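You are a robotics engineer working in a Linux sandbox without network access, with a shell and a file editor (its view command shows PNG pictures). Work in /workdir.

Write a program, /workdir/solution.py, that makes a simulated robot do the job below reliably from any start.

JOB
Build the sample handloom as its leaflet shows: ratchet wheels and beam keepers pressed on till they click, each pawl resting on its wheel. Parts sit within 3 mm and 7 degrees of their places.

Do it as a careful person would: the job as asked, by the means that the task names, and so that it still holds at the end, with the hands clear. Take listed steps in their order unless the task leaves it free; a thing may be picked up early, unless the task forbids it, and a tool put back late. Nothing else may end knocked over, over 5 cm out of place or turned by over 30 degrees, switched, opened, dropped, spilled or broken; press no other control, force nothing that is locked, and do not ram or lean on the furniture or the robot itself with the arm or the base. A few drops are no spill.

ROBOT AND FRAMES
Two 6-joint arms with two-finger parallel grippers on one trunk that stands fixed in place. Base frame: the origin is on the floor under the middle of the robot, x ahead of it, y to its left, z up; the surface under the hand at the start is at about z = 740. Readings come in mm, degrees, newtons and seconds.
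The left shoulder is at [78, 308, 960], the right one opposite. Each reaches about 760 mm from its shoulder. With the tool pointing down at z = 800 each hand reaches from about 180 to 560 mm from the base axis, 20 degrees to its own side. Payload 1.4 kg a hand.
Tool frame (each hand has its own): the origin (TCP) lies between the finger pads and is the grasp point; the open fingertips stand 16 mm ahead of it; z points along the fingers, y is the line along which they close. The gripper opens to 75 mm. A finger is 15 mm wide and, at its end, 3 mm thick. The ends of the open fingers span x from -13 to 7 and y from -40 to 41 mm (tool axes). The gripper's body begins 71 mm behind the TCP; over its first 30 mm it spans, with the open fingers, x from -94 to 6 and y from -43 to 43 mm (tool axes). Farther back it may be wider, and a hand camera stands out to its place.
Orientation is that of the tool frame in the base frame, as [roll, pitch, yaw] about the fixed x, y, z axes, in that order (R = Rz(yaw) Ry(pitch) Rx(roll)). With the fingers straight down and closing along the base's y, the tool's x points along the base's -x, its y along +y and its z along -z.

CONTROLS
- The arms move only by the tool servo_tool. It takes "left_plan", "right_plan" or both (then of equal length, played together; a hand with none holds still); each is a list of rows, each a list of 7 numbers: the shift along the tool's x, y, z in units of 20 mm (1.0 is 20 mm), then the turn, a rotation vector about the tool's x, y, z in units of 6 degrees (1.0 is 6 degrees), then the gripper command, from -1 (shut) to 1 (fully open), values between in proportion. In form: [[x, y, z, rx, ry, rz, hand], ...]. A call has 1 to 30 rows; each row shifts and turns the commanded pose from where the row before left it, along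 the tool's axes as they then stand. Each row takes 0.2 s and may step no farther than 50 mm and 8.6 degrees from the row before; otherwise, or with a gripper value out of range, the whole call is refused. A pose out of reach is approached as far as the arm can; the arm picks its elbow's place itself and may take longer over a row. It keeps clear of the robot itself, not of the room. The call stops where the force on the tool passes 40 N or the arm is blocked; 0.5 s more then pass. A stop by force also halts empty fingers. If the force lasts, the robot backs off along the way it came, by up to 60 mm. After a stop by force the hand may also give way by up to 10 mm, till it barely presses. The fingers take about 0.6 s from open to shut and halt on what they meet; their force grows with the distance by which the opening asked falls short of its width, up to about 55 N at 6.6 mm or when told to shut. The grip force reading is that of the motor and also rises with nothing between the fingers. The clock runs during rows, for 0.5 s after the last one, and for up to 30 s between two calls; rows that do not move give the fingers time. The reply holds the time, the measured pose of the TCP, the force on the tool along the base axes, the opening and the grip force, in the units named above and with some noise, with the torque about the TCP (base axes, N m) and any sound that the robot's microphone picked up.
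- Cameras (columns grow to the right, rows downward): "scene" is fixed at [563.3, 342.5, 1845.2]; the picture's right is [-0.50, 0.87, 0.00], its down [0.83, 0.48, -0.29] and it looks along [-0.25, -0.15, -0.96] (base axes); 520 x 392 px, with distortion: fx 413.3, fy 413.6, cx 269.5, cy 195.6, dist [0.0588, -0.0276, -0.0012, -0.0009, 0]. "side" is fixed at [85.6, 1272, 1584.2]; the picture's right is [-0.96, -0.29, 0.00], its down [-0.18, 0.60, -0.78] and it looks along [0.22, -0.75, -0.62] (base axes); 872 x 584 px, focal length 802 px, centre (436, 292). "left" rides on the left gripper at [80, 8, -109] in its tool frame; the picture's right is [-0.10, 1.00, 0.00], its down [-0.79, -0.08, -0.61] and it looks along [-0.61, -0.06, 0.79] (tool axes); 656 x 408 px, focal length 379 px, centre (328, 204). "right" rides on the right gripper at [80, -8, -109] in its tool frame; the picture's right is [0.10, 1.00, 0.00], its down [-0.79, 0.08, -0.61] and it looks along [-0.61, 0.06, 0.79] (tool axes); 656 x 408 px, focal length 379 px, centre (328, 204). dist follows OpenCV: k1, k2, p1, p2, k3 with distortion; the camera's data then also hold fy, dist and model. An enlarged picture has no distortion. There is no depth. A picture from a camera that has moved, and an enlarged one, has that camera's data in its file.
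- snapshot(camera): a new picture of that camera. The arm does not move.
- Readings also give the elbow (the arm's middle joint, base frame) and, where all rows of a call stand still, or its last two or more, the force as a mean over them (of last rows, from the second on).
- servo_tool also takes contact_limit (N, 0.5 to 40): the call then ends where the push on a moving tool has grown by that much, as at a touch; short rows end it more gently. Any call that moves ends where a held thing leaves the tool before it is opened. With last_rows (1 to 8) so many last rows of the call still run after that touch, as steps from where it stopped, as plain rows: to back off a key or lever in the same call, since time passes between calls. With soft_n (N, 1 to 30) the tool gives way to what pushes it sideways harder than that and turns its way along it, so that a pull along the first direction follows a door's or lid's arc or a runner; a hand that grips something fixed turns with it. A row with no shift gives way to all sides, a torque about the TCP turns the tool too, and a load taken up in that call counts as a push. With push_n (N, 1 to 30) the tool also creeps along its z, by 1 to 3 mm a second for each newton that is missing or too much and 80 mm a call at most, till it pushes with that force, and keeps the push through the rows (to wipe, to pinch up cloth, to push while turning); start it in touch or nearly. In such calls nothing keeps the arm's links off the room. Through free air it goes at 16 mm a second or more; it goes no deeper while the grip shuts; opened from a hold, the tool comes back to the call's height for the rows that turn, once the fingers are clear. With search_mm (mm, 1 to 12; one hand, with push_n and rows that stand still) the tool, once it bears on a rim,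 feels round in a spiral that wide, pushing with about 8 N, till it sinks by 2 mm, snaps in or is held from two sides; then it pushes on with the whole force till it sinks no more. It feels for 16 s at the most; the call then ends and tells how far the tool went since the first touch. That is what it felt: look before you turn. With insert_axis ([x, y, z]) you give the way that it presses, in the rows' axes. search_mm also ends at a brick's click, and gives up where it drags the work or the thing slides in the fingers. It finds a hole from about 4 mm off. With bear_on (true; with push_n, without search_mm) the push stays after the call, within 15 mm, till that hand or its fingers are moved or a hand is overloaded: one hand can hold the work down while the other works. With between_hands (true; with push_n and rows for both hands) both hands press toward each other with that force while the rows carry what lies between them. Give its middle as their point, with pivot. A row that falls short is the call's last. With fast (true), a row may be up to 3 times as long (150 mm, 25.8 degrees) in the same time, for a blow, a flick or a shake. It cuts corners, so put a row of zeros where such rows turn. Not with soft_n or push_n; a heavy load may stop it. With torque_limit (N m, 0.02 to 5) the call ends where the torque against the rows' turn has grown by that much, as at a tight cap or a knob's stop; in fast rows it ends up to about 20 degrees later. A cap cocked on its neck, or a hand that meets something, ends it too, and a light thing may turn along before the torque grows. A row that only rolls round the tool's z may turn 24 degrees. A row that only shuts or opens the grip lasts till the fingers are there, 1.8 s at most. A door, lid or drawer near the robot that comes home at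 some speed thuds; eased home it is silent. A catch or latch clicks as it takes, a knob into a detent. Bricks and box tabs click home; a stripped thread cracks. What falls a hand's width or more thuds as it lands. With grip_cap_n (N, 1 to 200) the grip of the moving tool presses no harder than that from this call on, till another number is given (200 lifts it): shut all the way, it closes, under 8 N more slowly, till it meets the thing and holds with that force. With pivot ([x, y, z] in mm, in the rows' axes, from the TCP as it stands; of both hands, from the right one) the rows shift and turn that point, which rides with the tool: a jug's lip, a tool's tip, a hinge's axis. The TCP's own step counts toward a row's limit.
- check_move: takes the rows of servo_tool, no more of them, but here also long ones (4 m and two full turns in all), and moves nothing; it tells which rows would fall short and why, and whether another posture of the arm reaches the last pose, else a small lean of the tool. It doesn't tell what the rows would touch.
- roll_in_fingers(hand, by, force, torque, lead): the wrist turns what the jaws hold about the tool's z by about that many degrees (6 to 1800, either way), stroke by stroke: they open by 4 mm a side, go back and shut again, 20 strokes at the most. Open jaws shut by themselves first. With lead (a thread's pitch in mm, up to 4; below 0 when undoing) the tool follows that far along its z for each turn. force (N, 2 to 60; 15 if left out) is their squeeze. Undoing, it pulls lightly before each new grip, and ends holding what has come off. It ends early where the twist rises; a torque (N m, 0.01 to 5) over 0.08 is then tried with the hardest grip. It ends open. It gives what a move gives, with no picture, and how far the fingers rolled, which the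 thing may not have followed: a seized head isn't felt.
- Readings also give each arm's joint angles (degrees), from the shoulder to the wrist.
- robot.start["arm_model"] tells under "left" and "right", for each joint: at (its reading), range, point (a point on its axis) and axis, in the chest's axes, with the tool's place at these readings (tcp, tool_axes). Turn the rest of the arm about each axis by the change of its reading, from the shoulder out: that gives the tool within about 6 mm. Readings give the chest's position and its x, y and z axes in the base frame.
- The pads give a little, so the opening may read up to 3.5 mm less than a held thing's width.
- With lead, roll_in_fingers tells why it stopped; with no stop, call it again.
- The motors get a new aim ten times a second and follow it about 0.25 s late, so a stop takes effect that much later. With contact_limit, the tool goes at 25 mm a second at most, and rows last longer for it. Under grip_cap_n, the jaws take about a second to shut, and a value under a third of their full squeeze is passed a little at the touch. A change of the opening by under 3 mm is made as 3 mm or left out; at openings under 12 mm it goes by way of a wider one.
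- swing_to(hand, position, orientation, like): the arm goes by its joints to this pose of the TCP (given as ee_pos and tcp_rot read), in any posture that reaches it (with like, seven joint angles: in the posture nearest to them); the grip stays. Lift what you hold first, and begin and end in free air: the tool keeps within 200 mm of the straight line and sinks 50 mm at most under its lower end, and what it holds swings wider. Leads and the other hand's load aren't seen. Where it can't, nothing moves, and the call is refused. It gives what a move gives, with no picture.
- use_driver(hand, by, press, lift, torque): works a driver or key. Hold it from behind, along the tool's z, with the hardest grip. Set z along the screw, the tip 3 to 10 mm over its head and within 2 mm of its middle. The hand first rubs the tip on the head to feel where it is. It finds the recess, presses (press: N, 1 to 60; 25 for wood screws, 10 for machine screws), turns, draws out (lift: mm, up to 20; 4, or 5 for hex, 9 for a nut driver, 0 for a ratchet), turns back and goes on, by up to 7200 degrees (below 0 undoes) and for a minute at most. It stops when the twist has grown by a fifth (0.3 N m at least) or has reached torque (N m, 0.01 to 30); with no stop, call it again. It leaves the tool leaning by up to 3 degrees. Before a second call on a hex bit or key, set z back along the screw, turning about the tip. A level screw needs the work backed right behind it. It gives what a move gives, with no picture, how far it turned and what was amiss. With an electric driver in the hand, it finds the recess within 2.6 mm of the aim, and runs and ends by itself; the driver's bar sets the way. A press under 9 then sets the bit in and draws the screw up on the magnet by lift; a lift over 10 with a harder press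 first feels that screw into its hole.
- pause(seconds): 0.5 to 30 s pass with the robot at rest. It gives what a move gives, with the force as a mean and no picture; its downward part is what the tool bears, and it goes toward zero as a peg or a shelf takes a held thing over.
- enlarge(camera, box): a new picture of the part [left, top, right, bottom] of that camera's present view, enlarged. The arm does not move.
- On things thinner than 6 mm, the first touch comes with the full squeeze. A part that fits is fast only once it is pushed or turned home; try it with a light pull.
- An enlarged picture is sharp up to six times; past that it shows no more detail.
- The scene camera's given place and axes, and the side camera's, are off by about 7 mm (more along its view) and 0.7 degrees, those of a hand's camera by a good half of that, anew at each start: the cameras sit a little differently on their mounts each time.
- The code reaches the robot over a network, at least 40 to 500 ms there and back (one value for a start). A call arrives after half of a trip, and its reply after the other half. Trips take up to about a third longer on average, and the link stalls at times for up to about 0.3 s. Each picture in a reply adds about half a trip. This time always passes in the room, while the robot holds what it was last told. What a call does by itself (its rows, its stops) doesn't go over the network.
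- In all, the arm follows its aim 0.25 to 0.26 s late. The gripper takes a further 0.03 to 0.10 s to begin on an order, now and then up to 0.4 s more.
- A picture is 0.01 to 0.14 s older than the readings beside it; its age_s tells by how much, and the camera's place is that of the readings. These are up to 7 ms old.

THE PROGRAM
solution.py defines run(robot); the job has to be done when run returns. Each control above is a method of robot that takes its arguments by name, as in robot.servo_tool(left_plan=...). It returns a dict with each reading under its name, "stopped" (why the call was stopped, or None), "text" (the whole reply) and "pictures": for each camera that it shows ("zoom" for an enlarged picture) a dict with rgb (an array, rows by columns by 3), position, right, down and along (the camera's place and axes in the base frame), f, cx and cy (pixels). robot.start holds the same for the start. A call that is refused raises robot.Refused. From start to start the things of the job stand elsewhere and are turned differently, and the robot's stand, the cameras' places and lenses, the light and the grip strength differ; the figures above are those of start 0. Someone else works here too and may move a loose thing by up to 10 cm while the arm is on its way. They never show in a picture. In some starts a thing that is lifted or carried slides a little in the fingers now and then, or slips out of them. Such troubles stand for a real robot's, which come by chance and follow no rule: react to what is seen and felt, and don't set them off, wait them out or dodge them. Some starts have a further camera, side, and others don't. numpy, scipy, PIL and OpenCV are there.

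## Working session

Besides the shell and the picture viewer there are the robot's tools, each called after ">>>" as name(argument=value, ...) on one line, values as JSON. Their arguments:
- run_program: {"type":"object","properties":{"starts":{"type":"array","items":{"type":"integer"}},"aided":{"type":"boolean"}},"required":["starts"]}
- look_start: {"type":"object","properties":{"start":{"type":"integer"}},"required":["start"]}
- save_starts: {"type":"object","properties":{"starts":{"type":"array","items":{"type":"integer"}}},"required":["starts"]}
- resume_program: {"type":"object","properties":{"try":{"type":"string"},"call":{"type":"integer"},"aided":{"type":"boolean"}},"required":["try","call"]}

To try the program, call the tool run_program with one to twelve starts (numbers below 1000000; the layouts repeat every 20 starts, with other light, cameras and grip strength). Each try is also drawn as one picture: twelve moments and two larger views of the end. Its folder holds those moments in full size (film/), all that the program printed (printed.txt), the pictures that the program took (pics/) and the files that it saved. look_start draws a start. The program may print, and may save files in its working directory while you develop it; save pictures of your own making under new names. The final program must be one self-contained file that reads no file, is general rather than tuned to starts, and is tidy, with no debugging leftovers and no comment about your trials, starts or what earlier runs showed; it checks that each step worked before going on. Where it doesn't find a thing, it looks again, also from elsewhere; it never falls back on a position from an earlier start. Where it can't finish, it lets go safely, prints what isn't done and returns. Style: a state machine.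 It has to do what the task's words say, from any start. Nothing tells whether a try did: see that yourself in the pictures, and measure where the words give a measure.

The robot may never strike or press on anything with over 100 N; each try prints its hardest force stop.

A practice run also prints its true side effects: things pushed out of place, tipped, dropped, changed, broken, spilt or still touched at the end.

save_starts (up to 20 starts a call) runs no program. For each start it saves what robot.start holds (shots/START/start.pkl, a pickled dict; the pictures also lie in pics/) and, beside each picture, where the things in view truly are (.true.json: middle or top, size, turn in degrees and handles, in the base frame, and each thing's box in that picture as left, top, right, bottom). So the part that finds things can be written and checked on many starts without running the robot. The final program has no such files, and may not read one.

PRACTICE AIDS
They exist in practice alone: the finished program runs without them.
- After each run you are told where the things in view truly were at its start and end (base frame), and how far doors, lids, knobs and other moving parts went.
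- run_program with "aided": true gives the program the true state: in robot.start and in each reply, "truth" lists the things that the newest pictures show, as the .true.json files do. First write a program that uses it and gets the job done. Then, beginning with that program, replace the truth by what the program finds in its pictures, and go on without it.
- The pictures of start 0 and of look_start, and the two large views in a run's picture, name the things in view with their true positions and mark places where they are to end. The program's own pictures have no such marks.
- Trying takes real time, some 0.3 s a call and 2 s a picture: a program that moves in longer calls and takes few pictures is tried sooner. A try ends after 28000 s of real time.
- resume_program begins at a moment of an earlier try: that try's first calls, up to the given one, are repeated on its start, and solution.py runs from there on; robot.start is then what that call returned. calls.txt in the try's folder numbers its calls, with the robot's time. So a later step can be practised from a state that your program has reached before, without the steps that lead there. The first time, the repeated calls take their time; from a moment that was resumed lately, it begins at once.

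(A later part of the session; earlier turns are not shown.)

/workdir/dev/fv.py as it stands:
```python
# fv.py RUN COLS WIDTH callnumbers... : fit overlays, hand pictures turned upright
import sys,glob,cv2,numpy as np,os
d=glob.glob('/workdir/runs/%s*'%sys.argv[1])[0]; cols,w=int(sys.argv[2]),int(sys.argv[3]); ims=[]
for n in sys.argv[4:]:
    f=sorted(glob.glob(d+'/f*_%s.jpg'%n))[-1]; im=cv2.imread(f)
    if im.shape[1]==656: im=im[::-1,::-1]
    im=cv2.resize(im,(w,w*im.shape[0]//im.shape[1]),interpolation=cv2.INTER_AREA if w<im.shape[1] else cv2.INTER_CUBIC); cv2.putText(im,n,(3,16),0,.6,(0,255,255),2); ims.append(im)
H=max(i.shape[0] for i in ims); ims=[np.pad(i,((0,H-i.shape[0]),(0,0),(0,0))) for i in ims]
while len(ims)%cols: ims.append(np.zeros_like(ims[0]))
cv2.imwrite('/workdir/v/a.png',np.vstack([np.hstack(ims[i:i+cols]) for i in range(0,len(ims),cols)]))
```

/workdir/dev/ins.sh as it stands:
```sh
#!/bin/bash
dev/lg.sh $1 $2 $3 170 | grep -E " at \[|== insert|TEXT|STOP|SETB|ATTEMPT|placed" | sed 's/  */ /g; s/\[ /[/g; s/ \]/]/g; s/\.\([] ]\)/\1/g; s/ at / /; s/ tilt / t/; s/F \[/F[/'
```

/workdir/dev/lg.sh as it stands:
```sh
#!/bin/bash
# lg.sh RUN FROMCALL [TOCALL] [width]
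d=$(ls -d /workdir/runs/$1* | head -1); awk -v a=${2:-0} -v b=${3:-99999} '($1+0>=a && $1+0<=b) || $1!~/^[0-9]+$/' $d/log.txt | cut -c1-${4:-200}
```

>>> run_program(starts=[10,3,0,4,13,15,5,1])

```text
start 10: the program ran to its end; ended at 518 s after 301 calls; force stops 0; side effects: none; picture: runs/018_start10/film.png
truly, at the start (base frame, mm): loom base middle [343.0, 262.0, 751.0], turned -90.0 degrees; pinned loom side middle [368.0, 643.0, 801.0], turned 0.0 degrees; cross rail middle [368.0, 595.0, 771.0], turned 0.0 degrees; cloth beam middle [353.0, 31.0, 772.0], turned -93.0 degrees; pawl middle [374.0, -133.0, 751.0], turned -3.0 degrees; heddle post middle [245.0, 488.0, 804.0], turned -90.0 degrees; plain loom side middle [368.0, 697.0, 801.0], turned 0.0 degrees; cross rail middle [368.0, 553.0, 771.0], turned 0.0 degrees; warp beam middle [349.0, -33.0, 772.0], turned -93.0 degrees; pawl middle [452.0, -137.0, 751.0], turned -3.0 degrees; heddle post middle [489.0, 487.0, 804.0], turned -90.0 degrees; heddle middle [367.0, 511.0, 794.0], turned 0.0 degrees; sample shuttle middle [346.0, -81.0, 755.0], turned -93.0 degrees; beam keeper middle [236.0, -173.0, 764.0], turned -3.0 degrees; beam keeper middle [306.0, -177.0, 764.0], turned -3.0 degrees; beam keeper middle [375.0, -181.0, 764.0], turned -3.0 degrees
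truly, at the end (base frame, mm): loom base middle [343.0, 262.0, 751.0], turned -90.0 degrees; pinned loom side middle [248.0, 262.0, 800.0], turned -90.0 degrees; cross rail middle [368.0, 595.0, 771.0], turned 0.0 degrees; cloth beam middle [353.0, 31.0, 772.0], turned -93.0 degrees; pawl middle [374.0, -133.0, 751.0], turned -3.0 degrees; heddle post middle [407.0, 262.0, 800.0], turned -90.0 degrees; plain loom side middle [428.0, 262.0, 800.0], turned -90.0 degrees; cross rail middle [368.0, 553.0, 771.0], turned 0.0 degrees; warp beam middle [349.0, -33.0, 772.0], turned -93.0 degrees; pawl middle [452.0, -137.0, 751.0], turned -3.0 degrees; heddle post middle [489.0, 487.0, 804.0], turned -90.0 degrees; heddle middle [367.0, 511.0, 794.0], turned 0.0 degrees; sample shuttle middle [346.0, -81.0, 755.0], turned -93.0 degrees; beam keeper middle [236.0, -173.0, 764.0], turned -3.0 degrees; beam keeper middle [306.0, -177.0, 764.0], turned -3.0 degrees; beam keeper middle [375.0, -181.0, 764.0], turned -3.0 degrees
se Setback(f'the {part.name} is not in its place')
<run_path>.Setback: the post is not in its place

start 3: the program ran to its end; ended at 278 s after 150 calls; force stops 0; side effects: none; picture: runs/018_start3/film.png
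truly, at the start (base frame, mm): loom base middle [343.0, 245.0, 751.0], turned -175.0 degrees; pinned loom side middle [336.0, 660.0, 801.0], turned -9.0 degrees; cross rail middle [328.0, 612.0, 771.0], turned -9.0 degrees; cloth beam middle [375.0, 45.0, 772.0], turned -98.0 degrees; pawl middle [384.0, -120.0, 751.0], turned -8.0 degrees; heddle post middle [190.0, 526.0, 804.0], turned -99.0 degrees; plain loom side middle [345.0, 713.0, 801.0], turned -9.0 degrees; cross rail middle [321.0, 571.0, 771.0], turned -9.0 degrees; warp beam middle [367.0, -18.0, 772.0], turned -98.0 degrees; pawl middle [462.0, -130.0, 751.0], turned -8.0 degrees; heddle post middle [431.0, 486.0, 804.0], turned -99.0 degrees; heddle middle [314.0, 530.0, 794.0], turned -9.0 degrees; sample shuttle middle [360.0, -66.0, 755.0], turned -98.0 degrees; beam keeper middle [243.0, -149.0, 764.0], turned -8.0 degrees; beam keeper middle [313.0, -158.0, 764.0], turned -8.0 degrees; beam keeper middle [382.0, -168.0, 764.0], turned -8.0 degrees
truly, at the end (base frame, mm): loom base middle [344.0, 245.0, 751.0], turned -175.0 degrees; pinned loom side middle [336.0, 660.0, 801.0], turned -9.0 degrees; cross rail middle [328.0, 612.0, 771.0], turned -9.0 degrees; cloth beam middle [375.0, 45.0, 772.0], turned -98.0 degrees; pawl middle [384.0, -120.0, 751.0], turned -8.0 degrees; heddle post middle [190.0, 526.0, 804.0], turned -99.0 degrees; plain loom side middle [333.0, 356.0, 793.0], turned 5.0 degrees; cross rail middle [321.0, 571.0, 771.0], turned -9.0 degrees; warp beam middle [367.0, -18.0, 772.0], turned -98.0 degrees; pawl middle [462.0, -130.0, 751.0], turned -8.0 degrees; heddle post middle [431.0, 486.0, 804.0], turned -99.0 degrees; heddle middle [314.0, 530.0, 794.0],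 turned -9.0 degrees; sample shuttle middle [360.0, -66.0, 755.0], turned -98.0 degrees; beam keeper middle [243.0, -149.0, 764.0], turned -8.0 degrees; beam keeper middle [313.0, -158.0, 764.0], turned -8.0 degrees; beam keeper middle [382.0, -168.0, 764.0], turned -8.0 degrees
back(f'the {part.name} is not in its place')
<run_path>.Setback: the plain side is not in its place

start 0: the program ran to its end; ended at 400 s after 270 calls; force stops 0; side effects: none; picture: runs/018_start0/film.png
truly, at the start (base frame, mm): loom base middle [345.0, 172.0, 751.0], turned -89.0 degrees; pinned loom side middle [328.0, 560.0, 801.0], turned 3.0 degrees; cross rail middle [330.0, 512.0, 771.0], turned 3.0 degrees; cloth beam middle [358.0, -59.0, 772.0], turned -93.0 degrees; pawl middle [380.0, -223.0, 751.0], turned -3.0 degrees; heddle post middle [215.0, 397.0, 804.0], turned -87.0 degrees; plain loom side middle [325.0, 614.0, 801.0], turned 3.0 degrees; cross rail middle [333.0, 470.0, 771.0], turned 3.0 degrees; warp beam middle [355.0, -123.0, 772.0], turned -93.0 degrees; pawl middle [458.0, -227.0, 751.0], turned -3.0 degrees; heddle post middle [459.0, 411.0, 804.0], turned -87.0 degrees; heddle middle [335.0, 428.0, 794.0], turned 3.0 degrees; sample shuttle middle [352.0, -171.0, 755.0], turned -93.0 degrees; beam keeper middle [201.0, -278.0, 760.0], turned 171.0 degrees; beam keeper middle [312.0, -267.0, 764.0], turned -3.0 degrees; beam keeper middle [356.0, -289.0, 765.0], turned -3.0 degrees
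truly, at the end (base frame, mm): loom base middle [345.0, 172.0, 751.0], turned -89.0 degrees; pinned loom side middle [250.0, 170.0, 800.0], turned -89.0 degrees; cross rail middle [330.0, 512.0, 771.0], turned 3.0 degrees; cloth beam middle [358.0, -59.0, 772.0], turned -93.0 degrees; pawl middle [380.0, -223.0, 751.0], turned -3.0 degrees; heddle post middle [409.0, 173.0, 800.0], turned -89.0 degrees; plain loom side middle [431.0, 173.0, 800.0], turned -89.0 degrees; cross rail middle [333.0, 470.0, 771.0], turned 3.0 degrees; warp beam middle [355.0, -123.0, 772.0], turned -93.0 degrees; pawl middle [458.0, -227.0, 751.0], turned -3.0 degrees; heddle post middle [281.0, 171.0, 800.0], turned 91.0 degrees; heddle middle [335.0, 428.0, 794.0], turned 3.0 degrees; sample shuttle middle [352.0, -171.0, 755.0], turned -93.0 degrees; beam keeper middle [201.0, -278.0, 760.0], turned 171.0 degrees; beam keeper middle [312.0, -267.0, 764.0], turned -3.0 degrees; beam keeper middle [356.0, -289.0, 765.0], turned -3.0 degrees
se Setback(f'the {part.name} is not in its place')
<run_path>.Setback: the post is not in its place

start 4: the program ran to its end; ended at 388 s after 264 calls; force stops 0; side effects: none; picture: runs/018_start4/film.png
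truly, at the start (base frame, mm): loom base middle [420.0, 212.0, 751.0], turned -89.0 degrees; pinned loom side middle [393.0, 600.0, 801.0], turned -5.0 degrees; cross rail middle [389.0, 552.0, 771.0], turned -5.0 degrees; cloth beam middle [389.0, -33.0, 772.0], turned -88.0 degrees; pawl middle [427.0, -194.0, 751.0], turned 2.0 degrees; heddle post middle [259.0, 454.0, 804.0], turned -95.0 degrees; plain loom side middle [397.0, 653.0, 801.0], turned -5.0 degrees; cross rail middle [386.0, 510.0, 771.0], turned -5.0 degrees; warp beam middle [392.0, -97.0, 772.0], turned -88.0 degrees; pawl middle [505.0, -190.0, 751.0], turned 2.0 degrees; heddle post middle [502.0, 434.0, 804.0], turned -95.0 degrees; heddle middle [382.0, 468.0, 794.0], turned -5.0 degrees; sample shuttle middle [393.0, -145.0, 755.0], turned -88.0 degrees; beam keeper middle [293.0, -247.0, 764.0], turned 2.0 degrees; beam keeper middle [363.0, -244.0, 764.0], turned 2.0 degrees; beam keeper middle [433.0, -241.0, 764.0], turned 2.0 degrees
truly, at the end (base frame, mm): loom base middle [420.0, 212.0, 751.0], turned -88.0 degrees; pinned loom side middle [325.0, 209.0, 800.0], turned -88.0 degrees; cross rail middle [389.0, 552.0, 771.0], turned -5.0 degrees; cloth beam middle [389.0, -33.0, 772.0], turned -88.0 degrees; pawl middle [427.0, -194.0, 751.0], turned 2.0 degrees; heddle post middle [484.0, 213.0, 800.0], turned -88.0 degrees; plain loom side middle [505.0, 214.0, 800.0], turned -88.0 degrees; cross rail middle [386.0, 510.0, 771.0], turned -5.0 degrees; warp beam middle [392.0, -97.0, 772.0], turned -88.0 degrees; pawl middle [505.0, -190.0, 751.0], turned 2.0 degrees; heddle post middle [356.0, 210.0, 800.0], turned 91.0 degrees; heddle middle [382.0, 468.0, 794.0], turned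 -5.0 degrees; sample shuttle middle [393.0, -145.0, 755.0], turned -88.0 degrees; beam keeper middle [293.0, -247.0, 764.0], turned 2.0 degrees; beam keeper middle [363.0, -244.0, 764.0], turned 2.0 degrees; beam keeper middle [433.0, -241.0, 764.0], turned 2.0 degrees
se Setback(f'the {part.name} is not in its place')
<run_path>.Setback: the post is not in its place

start 13: the program ran to its end; ended at 279 s after 172 calls; force stops 0; side effects: none; picture: runs/018_start13/film.png
truly, at the start (base frame, mm): loom base middle [418.0, 177.0, 751.0], turned -88.0 degrees; pinned loom side middle [455.0, 554.0, 801.0], turned 1.0 degrees; cross rail middle [456.0, 506.0, 771.0], turned 1.0 degrees; cloth beam middle [405.0, -57.0, 772.0], turned -88.0 degrees; pawl middle [443.0, -217.0, 751.0], turned 2.0 degrees; heddle post middle [335.0, 397.0, 804.0], turned -89.0 degrees; plain loom side middle [455.0, 608.0, 801.0], turned 1.0 degrees; cross rail middle [456.0, 464.0, 771.0], turned 1.0 degrees; warp beam middle [408.0, -121.0, 772.0], turned -88.0 degrees; pawl middle [520.0, -214.0, 751.0], turned 2.0 degrees; heddle post middle [579.0, 399.0, 804.0], turned -89.0 degrees; heddle middle [457.0, 422.0, 794.0], turned 1.0 degrees; sample shuttle middle [409.0, -169.0, 755.0], turned -88.0 degrees; beam keeper middle [309.0, -271.0, 764.0], turned 2.0 degrees; beam keeper middle [379.0, -268.0, 764.0], turned 2.0 degrees; beam keeper middle [449.0, -265.0, 764.0], turned 2.0 degrees
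truly, at the end (base frame, mm): loom base middle [418.0, 177.0, 751.0], turned -88.0 degrees; pinned loom side middle [323.0, 174.0, 800.0], turned -88.0 degrees; cross rail middle [456.0, 506.0, 771.0], turned 1.0 degrees; cloth beam middle [405.0, -57.0, 772.0], turned -88.0 degrees; pawl middle [443.0, -217.0, 751.0], turned 2.0 degrees; heddle post middle [481.0, 179.0, 800.0], turned -88.0 degrees; plain loom side middle [503.0, 180.0, 800.0], turned -88.0 degrees; cross rail middle [456.0, 464.0, 771.0], turned 1.0 degrees; warp beam middle [408.0, -121.0, 772.0], turned -88.0 degrees; pawl middle [520.0, -214.0, 751.0], turned 2.0 degrees; heddle post middle [579.0, 399.0, 804.0], turned -89.0 degrees; heddle middle [457.0, 422.0, 794.0], turned 1.0 degrees; sample shuttle middle [409.0, -169.0, 755.0], turned -88.0 degrees; beam keeper middle [309.0, -271.0, 764.0], turned 2.0 degrees; beam keeper middle [379.0, -268.0, 764.0], turned 2.0 degrees; beam keeper middle [449.0, -265.0, 764.0], turned 2.0 degrees
se Setback(f'the {part.name} is not in its place')
<run_path>.Setback: the post is not in its place

start 15: the program ran to its end; ended at 377 s after 216 calls; force stops 0; side effects: sampler side0 is still touched; picture: runs/018_start15/film.png
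truly, at the start (base frame, mm): loom base middle [409.0, 261.0, 751.0], turned -93.0 degrees; pinned loom side middle [369.0, 647.0, 801.0], turned -1.0 degrees; cross rail middle [368.0, 599.0, 771.0], turned -1.0 degrees; cloth beam middle [357.0, 28.0, 772.0], turned -86.0 degrees; pawl middle [398.0, -132.0, 751.0], turned 4.0 degrees; heddle post middle [244.0, 494.0, 804.0], turned -91.0 degrees; plain loom side middle [371.0, 701.0, 801.0], turned -1.0 degrees; cross rail middle [367.0, 557.0, 771.0], turned -1.0 degrees; warp beam middle [361.0, -36.0, 772.0], turned -86.0 degrees; pawl middle [476.0, -127.0, 751.0], turned 4.0 degrees; heddle post middle [488.0, 488.0, 804.0], turned -91.0 degrees; heddle middle [366.0, 515.0, 794.0], turned -1.0 degrees; sample shuttle middle [364.0, -84.0, 755.0], turned -86.0 degrees; beam keeper middle [266.0, -189.0, 764.0], turned 4.0 degrees; beam keeper middle [336.0, -184.0, 764.0], turned 4.0 degrees; beam keeper middle [406.0, -180.0, 764.0], turned 4.0 degrees
truly, at the end (base frame, mm): loom base middle [409.0, 262.0, 751.0], turned -93.0 degrees; pinned loom side middle [321.0, 267.0, 813.0], turned -93.0 degrees; cross rail middle [368.0, 599.0, 771.0], turned -1.0 degrees; cloth beam middle [357.0, 28.0, 772.0], turned -86.0 degrees; pawl middle [398.0, -132.0, 751.0], turned 4.0 degrees; heddle post middle [244.0, 494.0, 804.0], turned -91.0 degrees; plain loom side middle [494.0, 257.0, 800.0], turned -93.0 degrees; cross rail middle [367.0, 557.0, 771.0], turned -1.0 degrees; warp beam middle [361.0, -36.0, 772.0], turned -86.0 degrees; pawl middle [476.0, -127.0, 751.0], turned 4.0 degrees; heddle post middle [488.0, 488.0, 804.0], turned -91.0 degrees; heddle middle [366.0, 515.0, 794.0], turned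 -1.0 degrees; sample shuttle middle [364.0, -84.0, 755.0], turned -86.0 degrees; beam keeper middle [266.0, -189.0, 764.0], turned 4.0 degrees; beam keeper middle [336.0, -184.0, 764.0], turned 4.0 degrees; beam keeper middle [406.0, -180.0, 764.0], turned 4.0 degrees
pped: stopped in row 7 (left hand): the arm was blocked; the commanded pose is now the measured one

start 5: the program ran to its end; ended at 65 s after 26 calls; force stops 0; side effects: none; picture: runs/018_start5/film.png
truly, at the start (base frame, mm): loom base middle [482.0, 307.0, 751.0], turned -89.0 degrees; pinned loom side middle [438.0, 687.0, 801.0], turned 2.0 degrees; cross rail middle [440.0, 639.0, 771.0], turned 2.0 degrees; cloth beam middle [423.0, 69.0, 772.0], turned -92.0 degrees; pawl middle [447.0, -94.0, 751.0], turned -2.0 degrees; heddle post middle [322.0, 527.0, 804.0], turned -88.0 degrees; plain loom side middle [436.0, 741.0, 801.0], turned 2.0 degrees; cross rail middle [441.0, 597.0, 771.0], turned 2.0 degrees; warp beam middle [421.0, 5.0, 772.0], turned -92.0 degrees; pawl middle [525.0, -96.0, 751.0], turned -2.0 degrees; heddle post middle [565.0, 535.0, 804.0], turned -88.0 degrees; heddle middle [443.0, 555.0, 794.0], turned 2.0 degrees; sample shuttle middle [418.0, -42.0, 755.0], turned -92.0 degrees; beam keeper middle [310.0, -137.0, 764.0], turned -2.0 degrees; beam keeper middle [380.0, -139.0, 764.0], turned -2.0 degrees; beam keeper middle [450.0, -142.0, 764.0], turned -2.0 degrees
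truly, at the end (base frame, mm): loom base middle [482.0, 307.0, 751.0], turned -89.0 degrees; pinned loom side middle [438.0, 687.0, 801.0], turned 2.0 degrees; cross rail middle [440.0, 639.0, 771.0], turned 2.0 degrees; cloth beam middle [423.0, 69.0, 772.0], turned -92.0 degrees; pawl middle [447.0, -94.0, 751.0], turned -2.0 degrees; heddle post middle [322.0, 527.0, 804.0], turned -88.0 degrees; plain loom side middle [436.0, 741.0, 801.0], turned 2.0 degrees; cross rail middle [441.0, 597.0, 771.0], turned 2.0 degrees; warp beam middle [421.0, 5.0, 772.0], turned -92.0 degrees; pawl middle [525.0, -96.0, 751.0], turned -2.0 degrees; heddle post middle [565.0, 535.0, 804.0], turned -88.0 degrees; heddle middle [443.0, 555.0, 794.0], turned 2.0 degrees; sample shuttle middle [418.0, -42.0, 755.0], turned -92.0 degrees; beam keeper middle [310.0, -137.0, 764.0], turned -2.0 degrees; beam keeper middle [380.0, -139.0, 764.0], turned -2.0 degrees; beam keeper middle [450.0, -142.0, 764.0], turned -2.0 degrees
the {self.part.name} to its place')
<run_path>.Setback: no way to bring the plain side to its place

start 1: the program ran to its end; ended at 581 s after 364 calls; force stops 0; side effects: none; picture: runs/018_start1/film.png
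truly, at the start (base frame, mm): loom base middle [432.0, 161.0, 751.0], turned -87.0 degrees; pinned loom side middle [383.0, 554.0, 801.0], turned -3.0 degrees; cross rail middle [380.0, 506.0, 771.0], turned -3.0 degrees; cloth beam middle [366.0, -73.0, 772.0], turned -85.0 degrees; pawl middle [410.0, -232.0, 751.0], turned 5.0 degrees; heddle post middle [253.0, 405.0, 804.0], turned -93.0 degrees; plain loom side middle [386.0, 608.0, 801.0], turned -3.0 degrees; cross rail middle [378.0, 464.0, 771.0], turned -3.0 degrees; warp beam middle [371.0, -137.0, 772.0], turned -85.0 degrees; pawl middle [488.0, -226.0, 751.0], turned 5.0 degrees; heddle post middle [496.0, 392.0, 804.0], turned -93.0 degrees; heddle middle [376.0, 422.0, 794.0], turned -3.0 degrees; sample shuttle middle [375.0, -185.0, 755.0], turned -85.0 degrees; beam keeper middle [278.0, -292.0, 764.0], turned 5.0 degrees; beam keeper middle [348.0, -286.0, 764.0], turned 5.0 degrees; beam keeper middle [528.0, -278.0, 760.0], turned 84.0 degrees
truly, at the end (base frame, mm): loom base middle [432.0, 161.0, 751.0], turned -87.0 degrees; pinned loom side middle [337.0, 156.0, 800.0], turned -87.0 degrees; cross rail middle [380.0, 506.0, 771.0], turned -3.0 degrees; cloth beam middle [366.0, -73.0, 772.0], turned -85.0 degrees; pawl middle [410.0, -232.0, 751.0], turned 5.0 degrees; heddle post middle [496.0, 164.0, 800.0], turned -87.0 degrees; plain loom side middle [516.0, 166.0, 800.0], turned -87.0 degrees; cross rail middle [378.0, 464.0, 771.0], turned -3.0 degrees; warp beam middle [371.0, -137.0, 772.0], turned -85.0 degrees; pawl middle [488.0, -226.0, 751.0], turned 5.0 degrees; heddle post middle [367.0, 158.0, 800.0], turned 93.0 degrees; heddle middle [376.0, 422.0, 794.0],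 turned -3.0 degrees; sample shuttle middle [375.0, -185.0, 755.0], turned -85.0 degrees; beam keeper middle [278.0, -292.0, 764.0], turned 5.0 degrees; beam keeper middle [348.0, -286.0, 764.0], turned 5.0 degrees; beam keeper middle [528.0, -278.0, 760.0], turned 84.0 degrees
se Setback(f'the {part.name} is not in its place')
<run_path>.Setback: the post is not in its place
```

```bash
cd /workdir; for s in 10 3 0 4 13 15 1; do echo "-- $s: $(grep -E 'ATTEMPT|placed|SETB' runs/018_start$s/log.txt | sed -E 's/ +/ /g; s/ATTEMPT //; s/(\.[0-9])[0-9]+/\1/g' | tr '\n' ';' | cut -c1-420)"; done; dev/ins.sh 018_start10 40 200 | head -130
```

```text
-- 10: 77 plain side False;106 plain side False;140 plain side False;168 plain side False;195 plain side True;201 placed 1.6 0.2;252 pinned side True;258 placed 0.9 0.1;295 post True;301 placed 3.0 1.2;301 SETBACK the post is not in its place;
-- 3: 77 plain side False;112 plain side False;144 plain side True;150 placed 5.4 2.7;150 SETBACK the plain side is not in its place;
-- 0: 76 plain side False;94 plain side True;100 placed 1.1 0.2;138 pinned side True;144 placed 0.3 0.3;188 post True;194 placed 2.9 0.9;264 post True;270 placed 3.0 0.2;270 SETBACK the post is not in its place;
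-- 4: 74 plain side False;98 plain side True;104 placed 1.4 0.2;150 pinned side True;156 placed 0.9 0.2;195 post True;201 placed 2.7 0.8;258 post True;264 placed 3.0 0.2;264 SETBACK the post is not in its place;
-- 13: 63 plain side True;69 placed 0.6 0.1;121 pinned side True;127 placed 0.7 0.2;166 post True;172 placed 3.0 1.0;172 SETBACK the post is not in its place;
-- 15: 73 plain side False;102 plain side False;136 plain side True;142 placed 0.6 0.3;190 pinned side False;216 SETBACK the left arm was stopped: stopped in row 7 (left hand): the arm was blocked; the commanded pose is now the measured one;
-- 1: 79 plain side False;107 plain side False;129 plain side True;135 placed 0.4 0.3;183 pinned side False;203 pinned side True;209 placed 0.4 0.3;251 post True;257 placed 2.9 3.3;328 post False;358 post True;364 placed 3.0 0.2;364 SETBACK the post is not in its place;
52 == insert plain side clock 114 real 105
59 measure shift [0 0 0] [1.2 -4.5 25.1] t[-8 -0.8 -0.1] F[-0.2 -0.4 -2.8] 
60 hover [-1 1] [1.6 -3.3 25.2] t[-6.1 -0.8 0.3] F[-0.1 8 -1.6] 
61 L [2.5 -3.7 22.4] t[-6 -0.8 0.3] F[-0.2 1.6 -1.8] 
62 L [1.8 -2.9 20.6] t[-5.9 -0.8 0.3] F[0.6 0.3 -1.4] 
63 L [1.9 -1.7 19.3] t[-5.6 -0.8 0.3] F[-0.2 0.4 -0.9] 
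64 B2[0 1.5] [2.3 13.8 19.9] t[-3.3 -0.8 -0.5] F[-0.1 5.9 -2.4] 
65 L [1.2 12 16.6] t[-0.5 -0.9 0.1] F[-0.5 2.4 -1.5] 
66 L [2.1 7.1 15.9] t[0.6 -0.8 0.2] F[-0.1 3.6 -0.8] 
67 L [1.1 7.5 12.4] t[0.9 -0.4 0.1] F[0.3 4.1 6.4] 
68 B2[-1.5 -0] [-3.9 4 13.3] t[0 -0.1 0.6] F[0.8 -2.7 -1.5] 
69 B2[-2.8 -0] [-12.7 3.5 13.7] t[-0.3 0.3 0.9] F[0.2 -1.3 -1.1] 
70 L [-11.2 4 13.3] t[0.3 -0.3 0.4] F[1.6 -4.9 -1.4] 
71 L [-10.3 4.3 12.5] t[0.4 -0.3 0.3] F[-0.6 -0 5.1] 
72 B2[0 1.5] [-13.8 12.9 13.6] t[-4.2 -0.5 0.4] F[0.6 -3.2 -0.2] 
73 L [-14.3 12.9 13.6] t[0 -0.4 0.3] F[0.3 2.7 -0.4] 
74 L [-14.4 13.2 12.5] t[0.4 -0.5 0.3] F[1.1 4.5 7.6] 
75 B2[-1.5 -0] [-19.9 10 14.3] t[-0.3 0.2 0.5] F[-0.6 3.5 -0.8] 
76 L [-18.4 9.9 14] t[-0.1 -0.2 0.6] F[-0.9 1.6 -0.9] 
77 L [-17.8 10.3 12.7] t[-0.1 -0.4 0.6] F[-1.9 4.3 7.8] 
77 ATTEMPT plain side False
78 B0 [-17.1 8.8 14] t[-0.2 -0.3 0.5] F[-1.1 3.9 -1.7] 
79 L [-16 2.3 22.7] t[-1 -0.3 0.4] F[-1.3 0.6 -3.7] 
85 measure shift [0 0 0] [-4.1 -0.4 27.9] t[5.7 1.6 0.5] F[-0.9 1.6 -2.5] 
88 hover [1 -1] [-2.6 2.8 24.5] t[5.9 0.9 0.1] F[1.2 -6.7 -3.3] 
89 L [-1.9 5.1 20.7] t[6 0.9 0] F[-0.3 -0.2 -0.7] 
90 L [-0.9 3.8 18.1] t[6.1 0.9 -0.2] F[0.1 5.2 -0.8] 
91 L [-2.1 4.8 15.5] t[6.3 0.9 0.1] F[0.3 0.8 -0.7] 
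92 L [-1.5 4.5 14.5] t[6.4 0.6 0.1] F[0.7 1.6 0.7] 
93 B2[-0 -1.5] [-0.1 -2.8 14] t[4.8 0.7 0.6] F[0.1 0.5 -1.3] 
94 B2[-0 -2.8] [0.4 -5.3 14.3] t[5.2 0.6 0.7] F[-0.7 6.7 0.8] 
95 B2[-0 -4] [2.2 -22 13.3] t[3 0.2 1] F[-0.5 4.3 3.5] 
96 L [4.2 -21 13.7] t[0.1 0.2 0.2] F[-0.3 -3 -1.6] 
97 L [4.5 -20.3 13] t[0.2 0.2 0.3] F[-1 -2.5 6.1] 
98 B2[1.5 0] [9.4 -20.7 14.1] t[-0 0 -0.2] F[-0.3 -2.9 -0.8] 
99 L [8.2 -19.8 13.8] t[0.1 0.1 0.1] F[0.8 -0.1 0.9] 
100 L [7.4 -19.4 12.7] t[0.1 0.1 0.2] F[0.2 -1.2 7.5] 
101 B2[-0 -1.5] [9.2 -21.3 13.9] t[5.3 0.1 0.1] F[-1.1 3.1 1.7] 
102 L [11.1 -19.5 13.7] t[0.5 0.2 -0] F[-1.5 -3.2 0.2] 
103 L [11.8 -19.4 12.8] t[0.4 0.2 -0] F[-1.3 -4.1 5.9] 
104 B2[1.5 0] [18.1 -18.7 14.1] t[0 -0 -0.6] F[-0.8 3.2 -0] 
105 L [16.4 -16.8 13.9] t[0.3 0.1 -0.1] F[0.5 2.4 0.4] 
106 L [15.7 -16.6 12.7] t[0.3 0.1 0] F[0.2 -0.2 6.6] 
106 ATTEMPT plain side False
107 B0 [14.1 -14.6 14.2] t[0.2 0.1 -0] F[-0.1 -3.8 -2.1] 
108 L [13 -14.5 21.7] t[-0.3 0.2 -0] F[0.5 -0.1 -2.2] 
114 measure shift [0 0 0] [-0.5 0.3 27.6] t[-5.5 0.9 -0.4] F[0 -0.3 -1.6] 
115 hover [1 1] [-2.2 -2 24.7] t[-5.9 0.8 -0.1] F[0.9 -4.9 -2.5] 
116 L [-3 -2.4 20.7] t[-5.9 0.8 -0] F[0.9 -4.2 -1.2] 
117 L [-2.7 -2.7 18.4] t[-5.9 0.8 -0.1] F[0.7 0 -0.9] 
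118 L [-3 -2.5 16] t[-5.8 0.8 -0.1] F[0.6 0.3 -1] 
119 L [-2.3 -2.1 14.4] t[-5.8 0.5 -0.1] F[-0.1 3 -0.8] 
120 L [-1.9 -1.8 13.9] t[-5.7 0.5 -0] F[0.5 1.1 0.5] 
121 B2[0 1.5] [-2.9 2.8 12.8] t[-5.5 0.8 -0.1] F[-0.2 -6.5 -1.7] 
122 B2[0 2.8] [-2.5 3.4 12.8] t[-5.9 0.8 -0.2] F[-0.7 -4.3 -1.7] 
123 B2[0 4] [-3 4.2 13] t[-6 0.8 -0.1] F[0.4 -2.5 0.7] 
124 L [-3.1 2.5 12.3] t[-0.4 0.7 -0] F[-0.2 -3.3 0.8] 
125 L [-1.9 2.5 11] t[0.2 0.7 -0.1] F[-1.5 2.6 8.8] 
126 B2[1.5 0] [-2.1 1.7 12.4] t[0.1 0.4 -0.2] F[0.8 -0.7 -0.5] 
127 B2[2.8 0] [11.8 1 13] t[-0.4 -2.5 -0.5] F[-1.5 3.2 -1.6] 
128 L [12.2 1.6 11.3] t[0.1 -0.9 -0.1] F[-1.3 0.9 0.3] 
129 L [12.5 1.6 11] t[0.1 -1 -0.1] F[-1 0.5 1] 
130 L [12.7 2.1 6.2] t[0.5 -1.1 0.1] F[-1.9 1.5 4] 
131 L [9.7 2.4 5.3] t[0.3 -1.1 0.4] F[2.2 -2.2 7.4] 
132 B2[0 1.5] [11 3 6.7] t[0.1 -0.9 -0.1] F[0.2 -1.4 -0.4] 
133 B2[0 4] [10.9 4.1 7.1] t[0.1 -0.8 -0.2] F[-1.1 -3.2 -0.2] 
134 B2[0 6.5] [9.6 5.4 7.5] t[0.3 -0.8 -0.1] F[-0.6 -7 -1.3] 
135 L [11.7 2.7 7.3] t[-0.4 -0.9 -0] F[-0.2 3.1 0.9] 
136 L [12.4 2.5 5.6] t[-0 -1 -0.1] F[-2.1 1.2 7.3] 
137 L [12.5 2.5 5.6] t[-0 -1 -0.1] F[-2.3 1.6 8.1] 
138 B2[1.5 0] [14.9 1.7 6.9] t[-0 -1.2 -0] F[-2.2 0.8 -0.1] 
139 L [14.7 2.1 7] t[0.1 -0.9 0.1] F[-0.9 0.5 0.7] 
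140 L [15 2.1 5.5] t[0.1 -0.9 0.1] F[-2.5 2.6 6.8] 
140 ATTEMPT plain side False
141 B0 [15.2 1.8 6.9] t[0.1 -0.9 0.1] F[-1.4 -0.4 -1.7] 
142 L [13.9 -1.1 20] t[-0.6 -0.2 -0.2] F[0.2 0 -2.6] 
148 measure shift [0 0 0] [3.6 0.3 27.1] t[5.7 -2.5 0.2] F[0.4 -4.7 -3.9] 
149 hover [-1 -1] [2.2 3 25.3] t[6.3 -1.2 0.2] F[-0.3 1.1 -0.7] 
150 L [2.3 5.2 23.1] t[6.6 -1.2 0.2] F[-0.4 0.5 -1.1] 
151 L [2 4.8 21.3] t[6.5 -1.2 0.3] F[0.4 1.5 -0.1] 
152 L [2.3 4.7 19.7] t[6.6 -1.2 0.2] F[-0.2 0.1 0.1] 
153 L [2.2 4.7 17.3] t[6.5 -1.2 0.2] F[0.2 -0.9 -0.8] 
154 L [2.3 4.6 17.2] t[6.5 -1.1 0.3] F[0.6 1 -0.2] 
155 B2[-0 -1.5] [0.5 -2.4 15.1] t[5.1 -0.7 -0.1] F[-0.1 0.5 -1.9] 
156 B2[-0 -2.8] [1.5 -5.5 14.9] t[5.6 -0.8 -0.7] F[0.1 4.4 0.4] 
157 B2[-0 -4] [-3.2 -27.4 13.4] t[2.7 0.1 -0.4] F[-0.1 1.7 3.2] 
158 L [-3.6 -25.2 15] t[0.3 -0.4 -0.1] F[1.4 -2.6 0.5] 
159 L [-2.5 -24.3 13.5] t[0.3 -0.7 0.1] F[2.4 -2.4 3.9] 
160 B2[-1.5 -0] [-8 -24.4 14.3] t[0.1 -0.2 0.3] F[-1.6 2.2 -1.2] 
161 L [-6.4 -20.9 13.8] t[0.6 -0.7 -0] F[-0.5 -1.6 2.5] 
162 L [-5.6 -20.7 13.2] t[0.4 -0.5 -0.2] F[-1 -3.6 4.8] 
163 B2[-0 -1.5] [-7 -22 14.3] t[5.5 -0.7 -0.2] F[0.2 1.8 1.2] 
164 L [-8.3 -20.3 14.5] t[0.3 -1 0.1] F[0.9 -2.5 -1.3] 
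165 L [-8.3 -19.7 13.1] t[0.3 -1 0.2] F[1.2 -3.3 4.1] 
166 B2[-1.5 -0] [-12.8 -18.6 14.1] t[0.1 -0.6 0.1] F[0.8 0.4 -0.5] 
167 L [-9.8 -18.2 14.1] t[-0 -0.9 -0.1] F[-0.8 0.7 -0.2] 
168 L [-9.5 -18.3 13.3] t[-0 -0.9 -0.1] F[-2.6 0.6 6.5] 
168 ATTEMPT plain side False
169 B0 [-8.7 -13.8 16.7] t[0.5 -0.8 -0.3] F[-2.2 -3 -2.5] 
170 L [-8 -10.8 25.3] t[0.4 -0.8 -0.1] F[-0.4 -5.4 -3.2] 
176 measure shift [0 0 0] [0.1 -0.4 25.9] t[-5.6 0.3 -0.1] F[-0.6 0.2 -2.2] 
177 hover [-1 1] [2.6 -2 24.2] t[-5.8 -0.7 -0] F[0.4 0.5 -1.5] 
178 L [2.3 -3.5 19.9] t[-5.9 -0.7 -0.1] F[0.4 0.5 -2] 
179 L [2.2 -2.5 17.8] t[-5.8 -0.7 -0.1] F[0.3 -1.7 -2] 
180 L [2.6 -2.5 16.6] t[-5.8 -0.7 -0.1] F[0.2 0 -1.3] 
181 L [2.7 -1.7 15.4] t[-5.7 -0.7 -0.1] F[0.6 0.5 3.3] 
182 B2[0 1.5] [1.5 3.6 13.8] t[-5.2 -0.7 0.1] F[-0.3 7.6 -1.4] 
183 B2[0 2.8] [0.5 4.3 13.5] t[-6 -0.6 0.3] F[0 -7.7 -2] 
184 B2[0 4] [1 4.8 13] t[-6 -0.7 0.2] F[0.4 0.1 -0.6] 
185 L [3.1 2.7 10.1] t[-0.5 -1.3 0] F[-1.7 -1 -0.2] 
186 L [2.4 2.2 9.5] t[-0.1 -1.2 0.1] F[-0.5 -3.4 -0.2] 
187 L [2.5 2.6 5.6] t[0.2 -1.3 0.3] F[-2.3 -2.1 6.8] 
188 L [2.4 2.6 5.2] t[0.2 -1.3 0.2] F[-1.8 -1.3 9] 
189 B2[-1.5 -0] [0.4 2 6.8] t[0.1 -0.2 0.2] F[-1.6 -1.6 0.6] 
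190 B2[-2.8 -0] [-2.8 2.5 7.5] t[0.1 0.2 0.4] F[0.8 6.7 0.8] 
191 B2[-4 -0] [-9.7 0.9 5.6] t[-0.1 1.5 0.4] F[4.3 -2 -0.1] 
192 L [-6.5 2.5 5.5] t[0.2 -0 0.3] F[1.7 1.8 1.1] 
193 L [-4.6 2.9 0.9] t[0.2 -0.1 0.4] F[1.9 -5.2 2.6] 
194 L [-2.6 2.8 -1.3] t[0.3 -0.1 0.3] F[-0.2 1.4 7.2] 
195 L [-2.1 2.8 -1.6] t[0.3 -0.1 0.2] F[-0.1 1.4 8] 
195 ATTEMPT plain side True
196 B1 [-1.6 2 -0.4] t[0.2 -0.1 0.2] F[0.1 -1.6 -1.5] 
```

```bash
cd /workdir && dev/ins.sh 018_start3 118 150; dev/lg.sh 018_start3 145 150 250 | grep fit; echo; dev/ins.sh 018_start15 205 216; echo; dev/ins.sh 018_start13 140 172; python3 dev/fv.py 018_start13 3 430 $(ls runs/018_start13/f*_1[4-7]?.jpg | sed 's/.*_//; s/.jpg//' | sort -n | tail -6)
```

```text
119 measure shift [0 0 0] [4.6 -3.6 26.2] t[-5.9 -3.1 0.3] F[-0.9 -2.3 -2.9] 
120 hover [-1 1] [2.1 -3.2 24.2] t[-5.8 -1.2 0.2] F[-1.2 -1.4 -2] 
121 L [4.4 -3.2 21.8] t[-5.8 -1.4 0.2] F[0.5 -0 -0.5] 
122 L [4.5 -2.9 18.7] t[-5.8 -1.4 0.3] F[0.4 0.6 -1.5] 
123 L [4.9 -2.8 16.6] t[-5.8 -1.4 0.2] F[-0.5 -0.6 0.7] 
124 L [5.3 -2.9 15.8] t[-5.8 -1.4 0.3] F[0.7 0.6 1.2] 
125 B2[0 1.5] [3.4 3.9 14.7] t[-4.8 -0.8 0.7] F[-4.4 -2.6 -1.5] 
126 B2[0 2.8] [1.9 20.5 14.1] t[-2.8 -0.6 1.1] F[-1.3 -0.6 -1.7] 
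127 L [3 20.2 13.9] t[-0.4 -1 0.3] F[3 0.7 0.4] 
128 L [3.1 20.4 13.4] t[-0.2 -1 0.3] F[-0.7 0.2 7.1] 
129 B2[-1.5 -0] [2.3 20.4 13.7] t[0 -1 0.5] F[2.1 -0.1 -0.6] 
130 B2[-2.8 -0] [-1.7 20 13.4] t[0.1 -0.4 0.2] F[2.8 0.3 1.2] 
131 B2[-4 -0] [-10.8 20.2 13.2] t[-0.1 0.4 0.4] F[4.4 0.3 1.6] 
132 L [-8.3 19.3 13.7] t[-0 -0.3 0.2] F[-0.6 0.2 2] 
133 L [-8 19.2 13.3] t[0.1 -0.3 0.2] F[-5.2 0.9 7.5] 
134 B2[0 1.5] [-10 25.4 13.3] t[-4.5 -0.6 0.7] F[-1.5 -0.5 0.3] 
135 L [-8.8 23.9 13.7] t[-0.2 -1.2 0] F[0.8 0 3.9] 
136 L [-8.5 23.7 13.3] t[0.1 -1.1 0] F[-1.8 1.8 8.1] 
137 B2[-1.5 -0] [-9.3 23.5 13.8] t[0.2 -0.9 0.1] F[-0.1 2.7 -0.7] 
138 L [-10.3 24.6 9.9] t[0.4 0.1 -0.1] F[-1.2 1 -2.3] 
139 L [-8.3 23.5 7.7] t[4.2 0.9 -0.1] F[-1.9 3.3 -0.2] 
140 L [-6.5 23.6 5.1] t[5.5 1.5 -0.1] F[-2.7 4.6 -1.6] 
141 L [-4.9 23.8 2.7] t[5.6 1.5 -0.1] F[-3.1 4.4 -0.2] 
142 L [-3.8 24 0.9] t[5.6 1.4 -0] F[-0 3.8 0.7] 
143 L [-1.3 24.2 -1.7] t[5.7 0.9 -0.1] F[-2 3.3 2.3] 
144 L [1.5 24.3 -3.1] t[5.7 0.5 -0.1] F[-2.7 3.4 2.7] 
144 ATTEMPT plain side True
145 B1 [1.4 25.6 -3.7] t[0.6 0.1 0.2] F[-5.4 -1 -3.4] 
150 placed 5.480861740410121 2.7289277475418037
150 SETBACK the plain side is not in its place
150    fit 47 sc 330 cam [-1.2  0.5 -0.4] 0.2 | plain side 0.51/372 [-0.4  3.  -5.3] 2.7 | fittings tray 0.90/77 [-0.3 -0.1  0. ] 0.1 | base 0.82/470  | frame tray 0.96/338  0.6s

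205 B2[0 4] [0.3 4 13.8] t[-6 -0.5 -0.1] F[0.2 2.5 0.2] 
206 L [0.2 2.4 12.3] t[-0.5 -0.8 -0] F[1.3 -1 1.3] 
207 L [0.3 2.2 11.5] t[-0.3 -0.8 -0.1] F[1.9 1.4 3.6] 
208 L [0.4 2.3 11] t[-0.3 -0.8 -0.1] F[1.5 -1.1 9.8] 
209 B2[-1.5 -0] [-1.5 1.8 11.8] t[-0.1 -0.5 0] F[0.1 -1.9 0.4] 
210 B2[-2.8 -0] [-2.7 2 12.2] t[-0.2 -0.4 0] F[4.6 0.6 0.6] 
211 B2[-4 -0] [-3.5 2.1 12.1] t[-0.2 -0.4 0] F[7.9 -0.2 2.1] 
212 L [-0.6 2.3 11.7] t[-0.1 -0.7 -0.1] F[0.1 -2 3.1] 
213 L [0.9 2.1 11.1] t[-0.1 -0.7 -0.3] F[-1.6 -3.2 9.2] 
214 B2[0 1.5] [-0.1 2.5 12.3] t[-5.8 -0.6 0] F[1.2 -3.9 0.5] 
215 B2[0 4] [0.2 4.1 12.8] t[-5.8 -0.5 -0.2] F[-0.1 2.4 0.5] 
216 STOPPED stopped in row 7 (left hand): the arm was blocked; the commanded pose is now the measured one
216 TEXT ['stops so far: 1', 'stopped in row 7 (left hand): the arm was blocked; the commanded pose is now the measured one'] {'stopped': 'stopped in row 7 (left hand)
216 SETBACK the left arm was stopped: stopped in row 7 (left hand): the arm was blocked; the commanded pose is now the measured one

145 == insert post clock 248 real 272
151 measure shift [0 0 0] [-2.8 2.9 27.8] t[4.5 5.1 -0.4] F[1.2 5.4 -0.9] 
154 hover [1 -1] [-2.2 2.7 23.9] t[5.2 5 0.2] F[0.5 1.5 0.6] 
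155 L [-0.8 2.9 21.9] t[5.5 4.9 0.1] F[-2.2 -4.6 -0.2] 
156 L [-1.5 2.7 19] t[5.5 4.9 0.1] F[0.6 -0.1 1.5] 
157 L [-1.1 2.9 16.6] t[5.5 4.9 0.1] F[0.3 -0.1 0.3] 
158 L [-1.3 2.4 13.9] t[5.5 4.9 0.1] F[1.4 1.5 1.6] 
159 L [-1.4 2.7 13.8] t[5.6 4.9 0.1] F[-0.5 0.1 2.9] 
160 B2[-0 -1.5] [-0.9 -1.3 12.5] t[4.5 5.2 -0.3] F[-0.5 0.9 0.8] 
161 B2[-0 -2.8] [0.2 -2.4 9.5] t[4.8 5 -0.3] F[-1.8 0.9 -0.3] 
162 L [-1.2 -0.8 7] t[0.7 0.5 0.1] F[0.3 -0.9 -0.8] 
163 L [-0.7 -1 4.7] t[0.5 0.6 -0] F[-1.7 -2.7 1.2] 
164 L [-0.6 -0.7 2.4] t[0.4 0.6 -0] F[-0.1 -0.5 0] 
165 L [-0.7 -0.5 0.1] t[0.6 0.6 0] F[0.7 -0.3 0.3] 
166 L [0.5 0.6 -3.3] t[0.8 0.6 -0.1] F[1.8 2.1 6.1] 
166 ATTEMPT post True
167 B1 [0.4 -0.4 -2.9] t[0.2 0.5 -0.2] F[-1 -2.1 -2.2] 
172 placed 3.06268146718217 1.0041469316755474
172 SETBACK the post is not in its place
```

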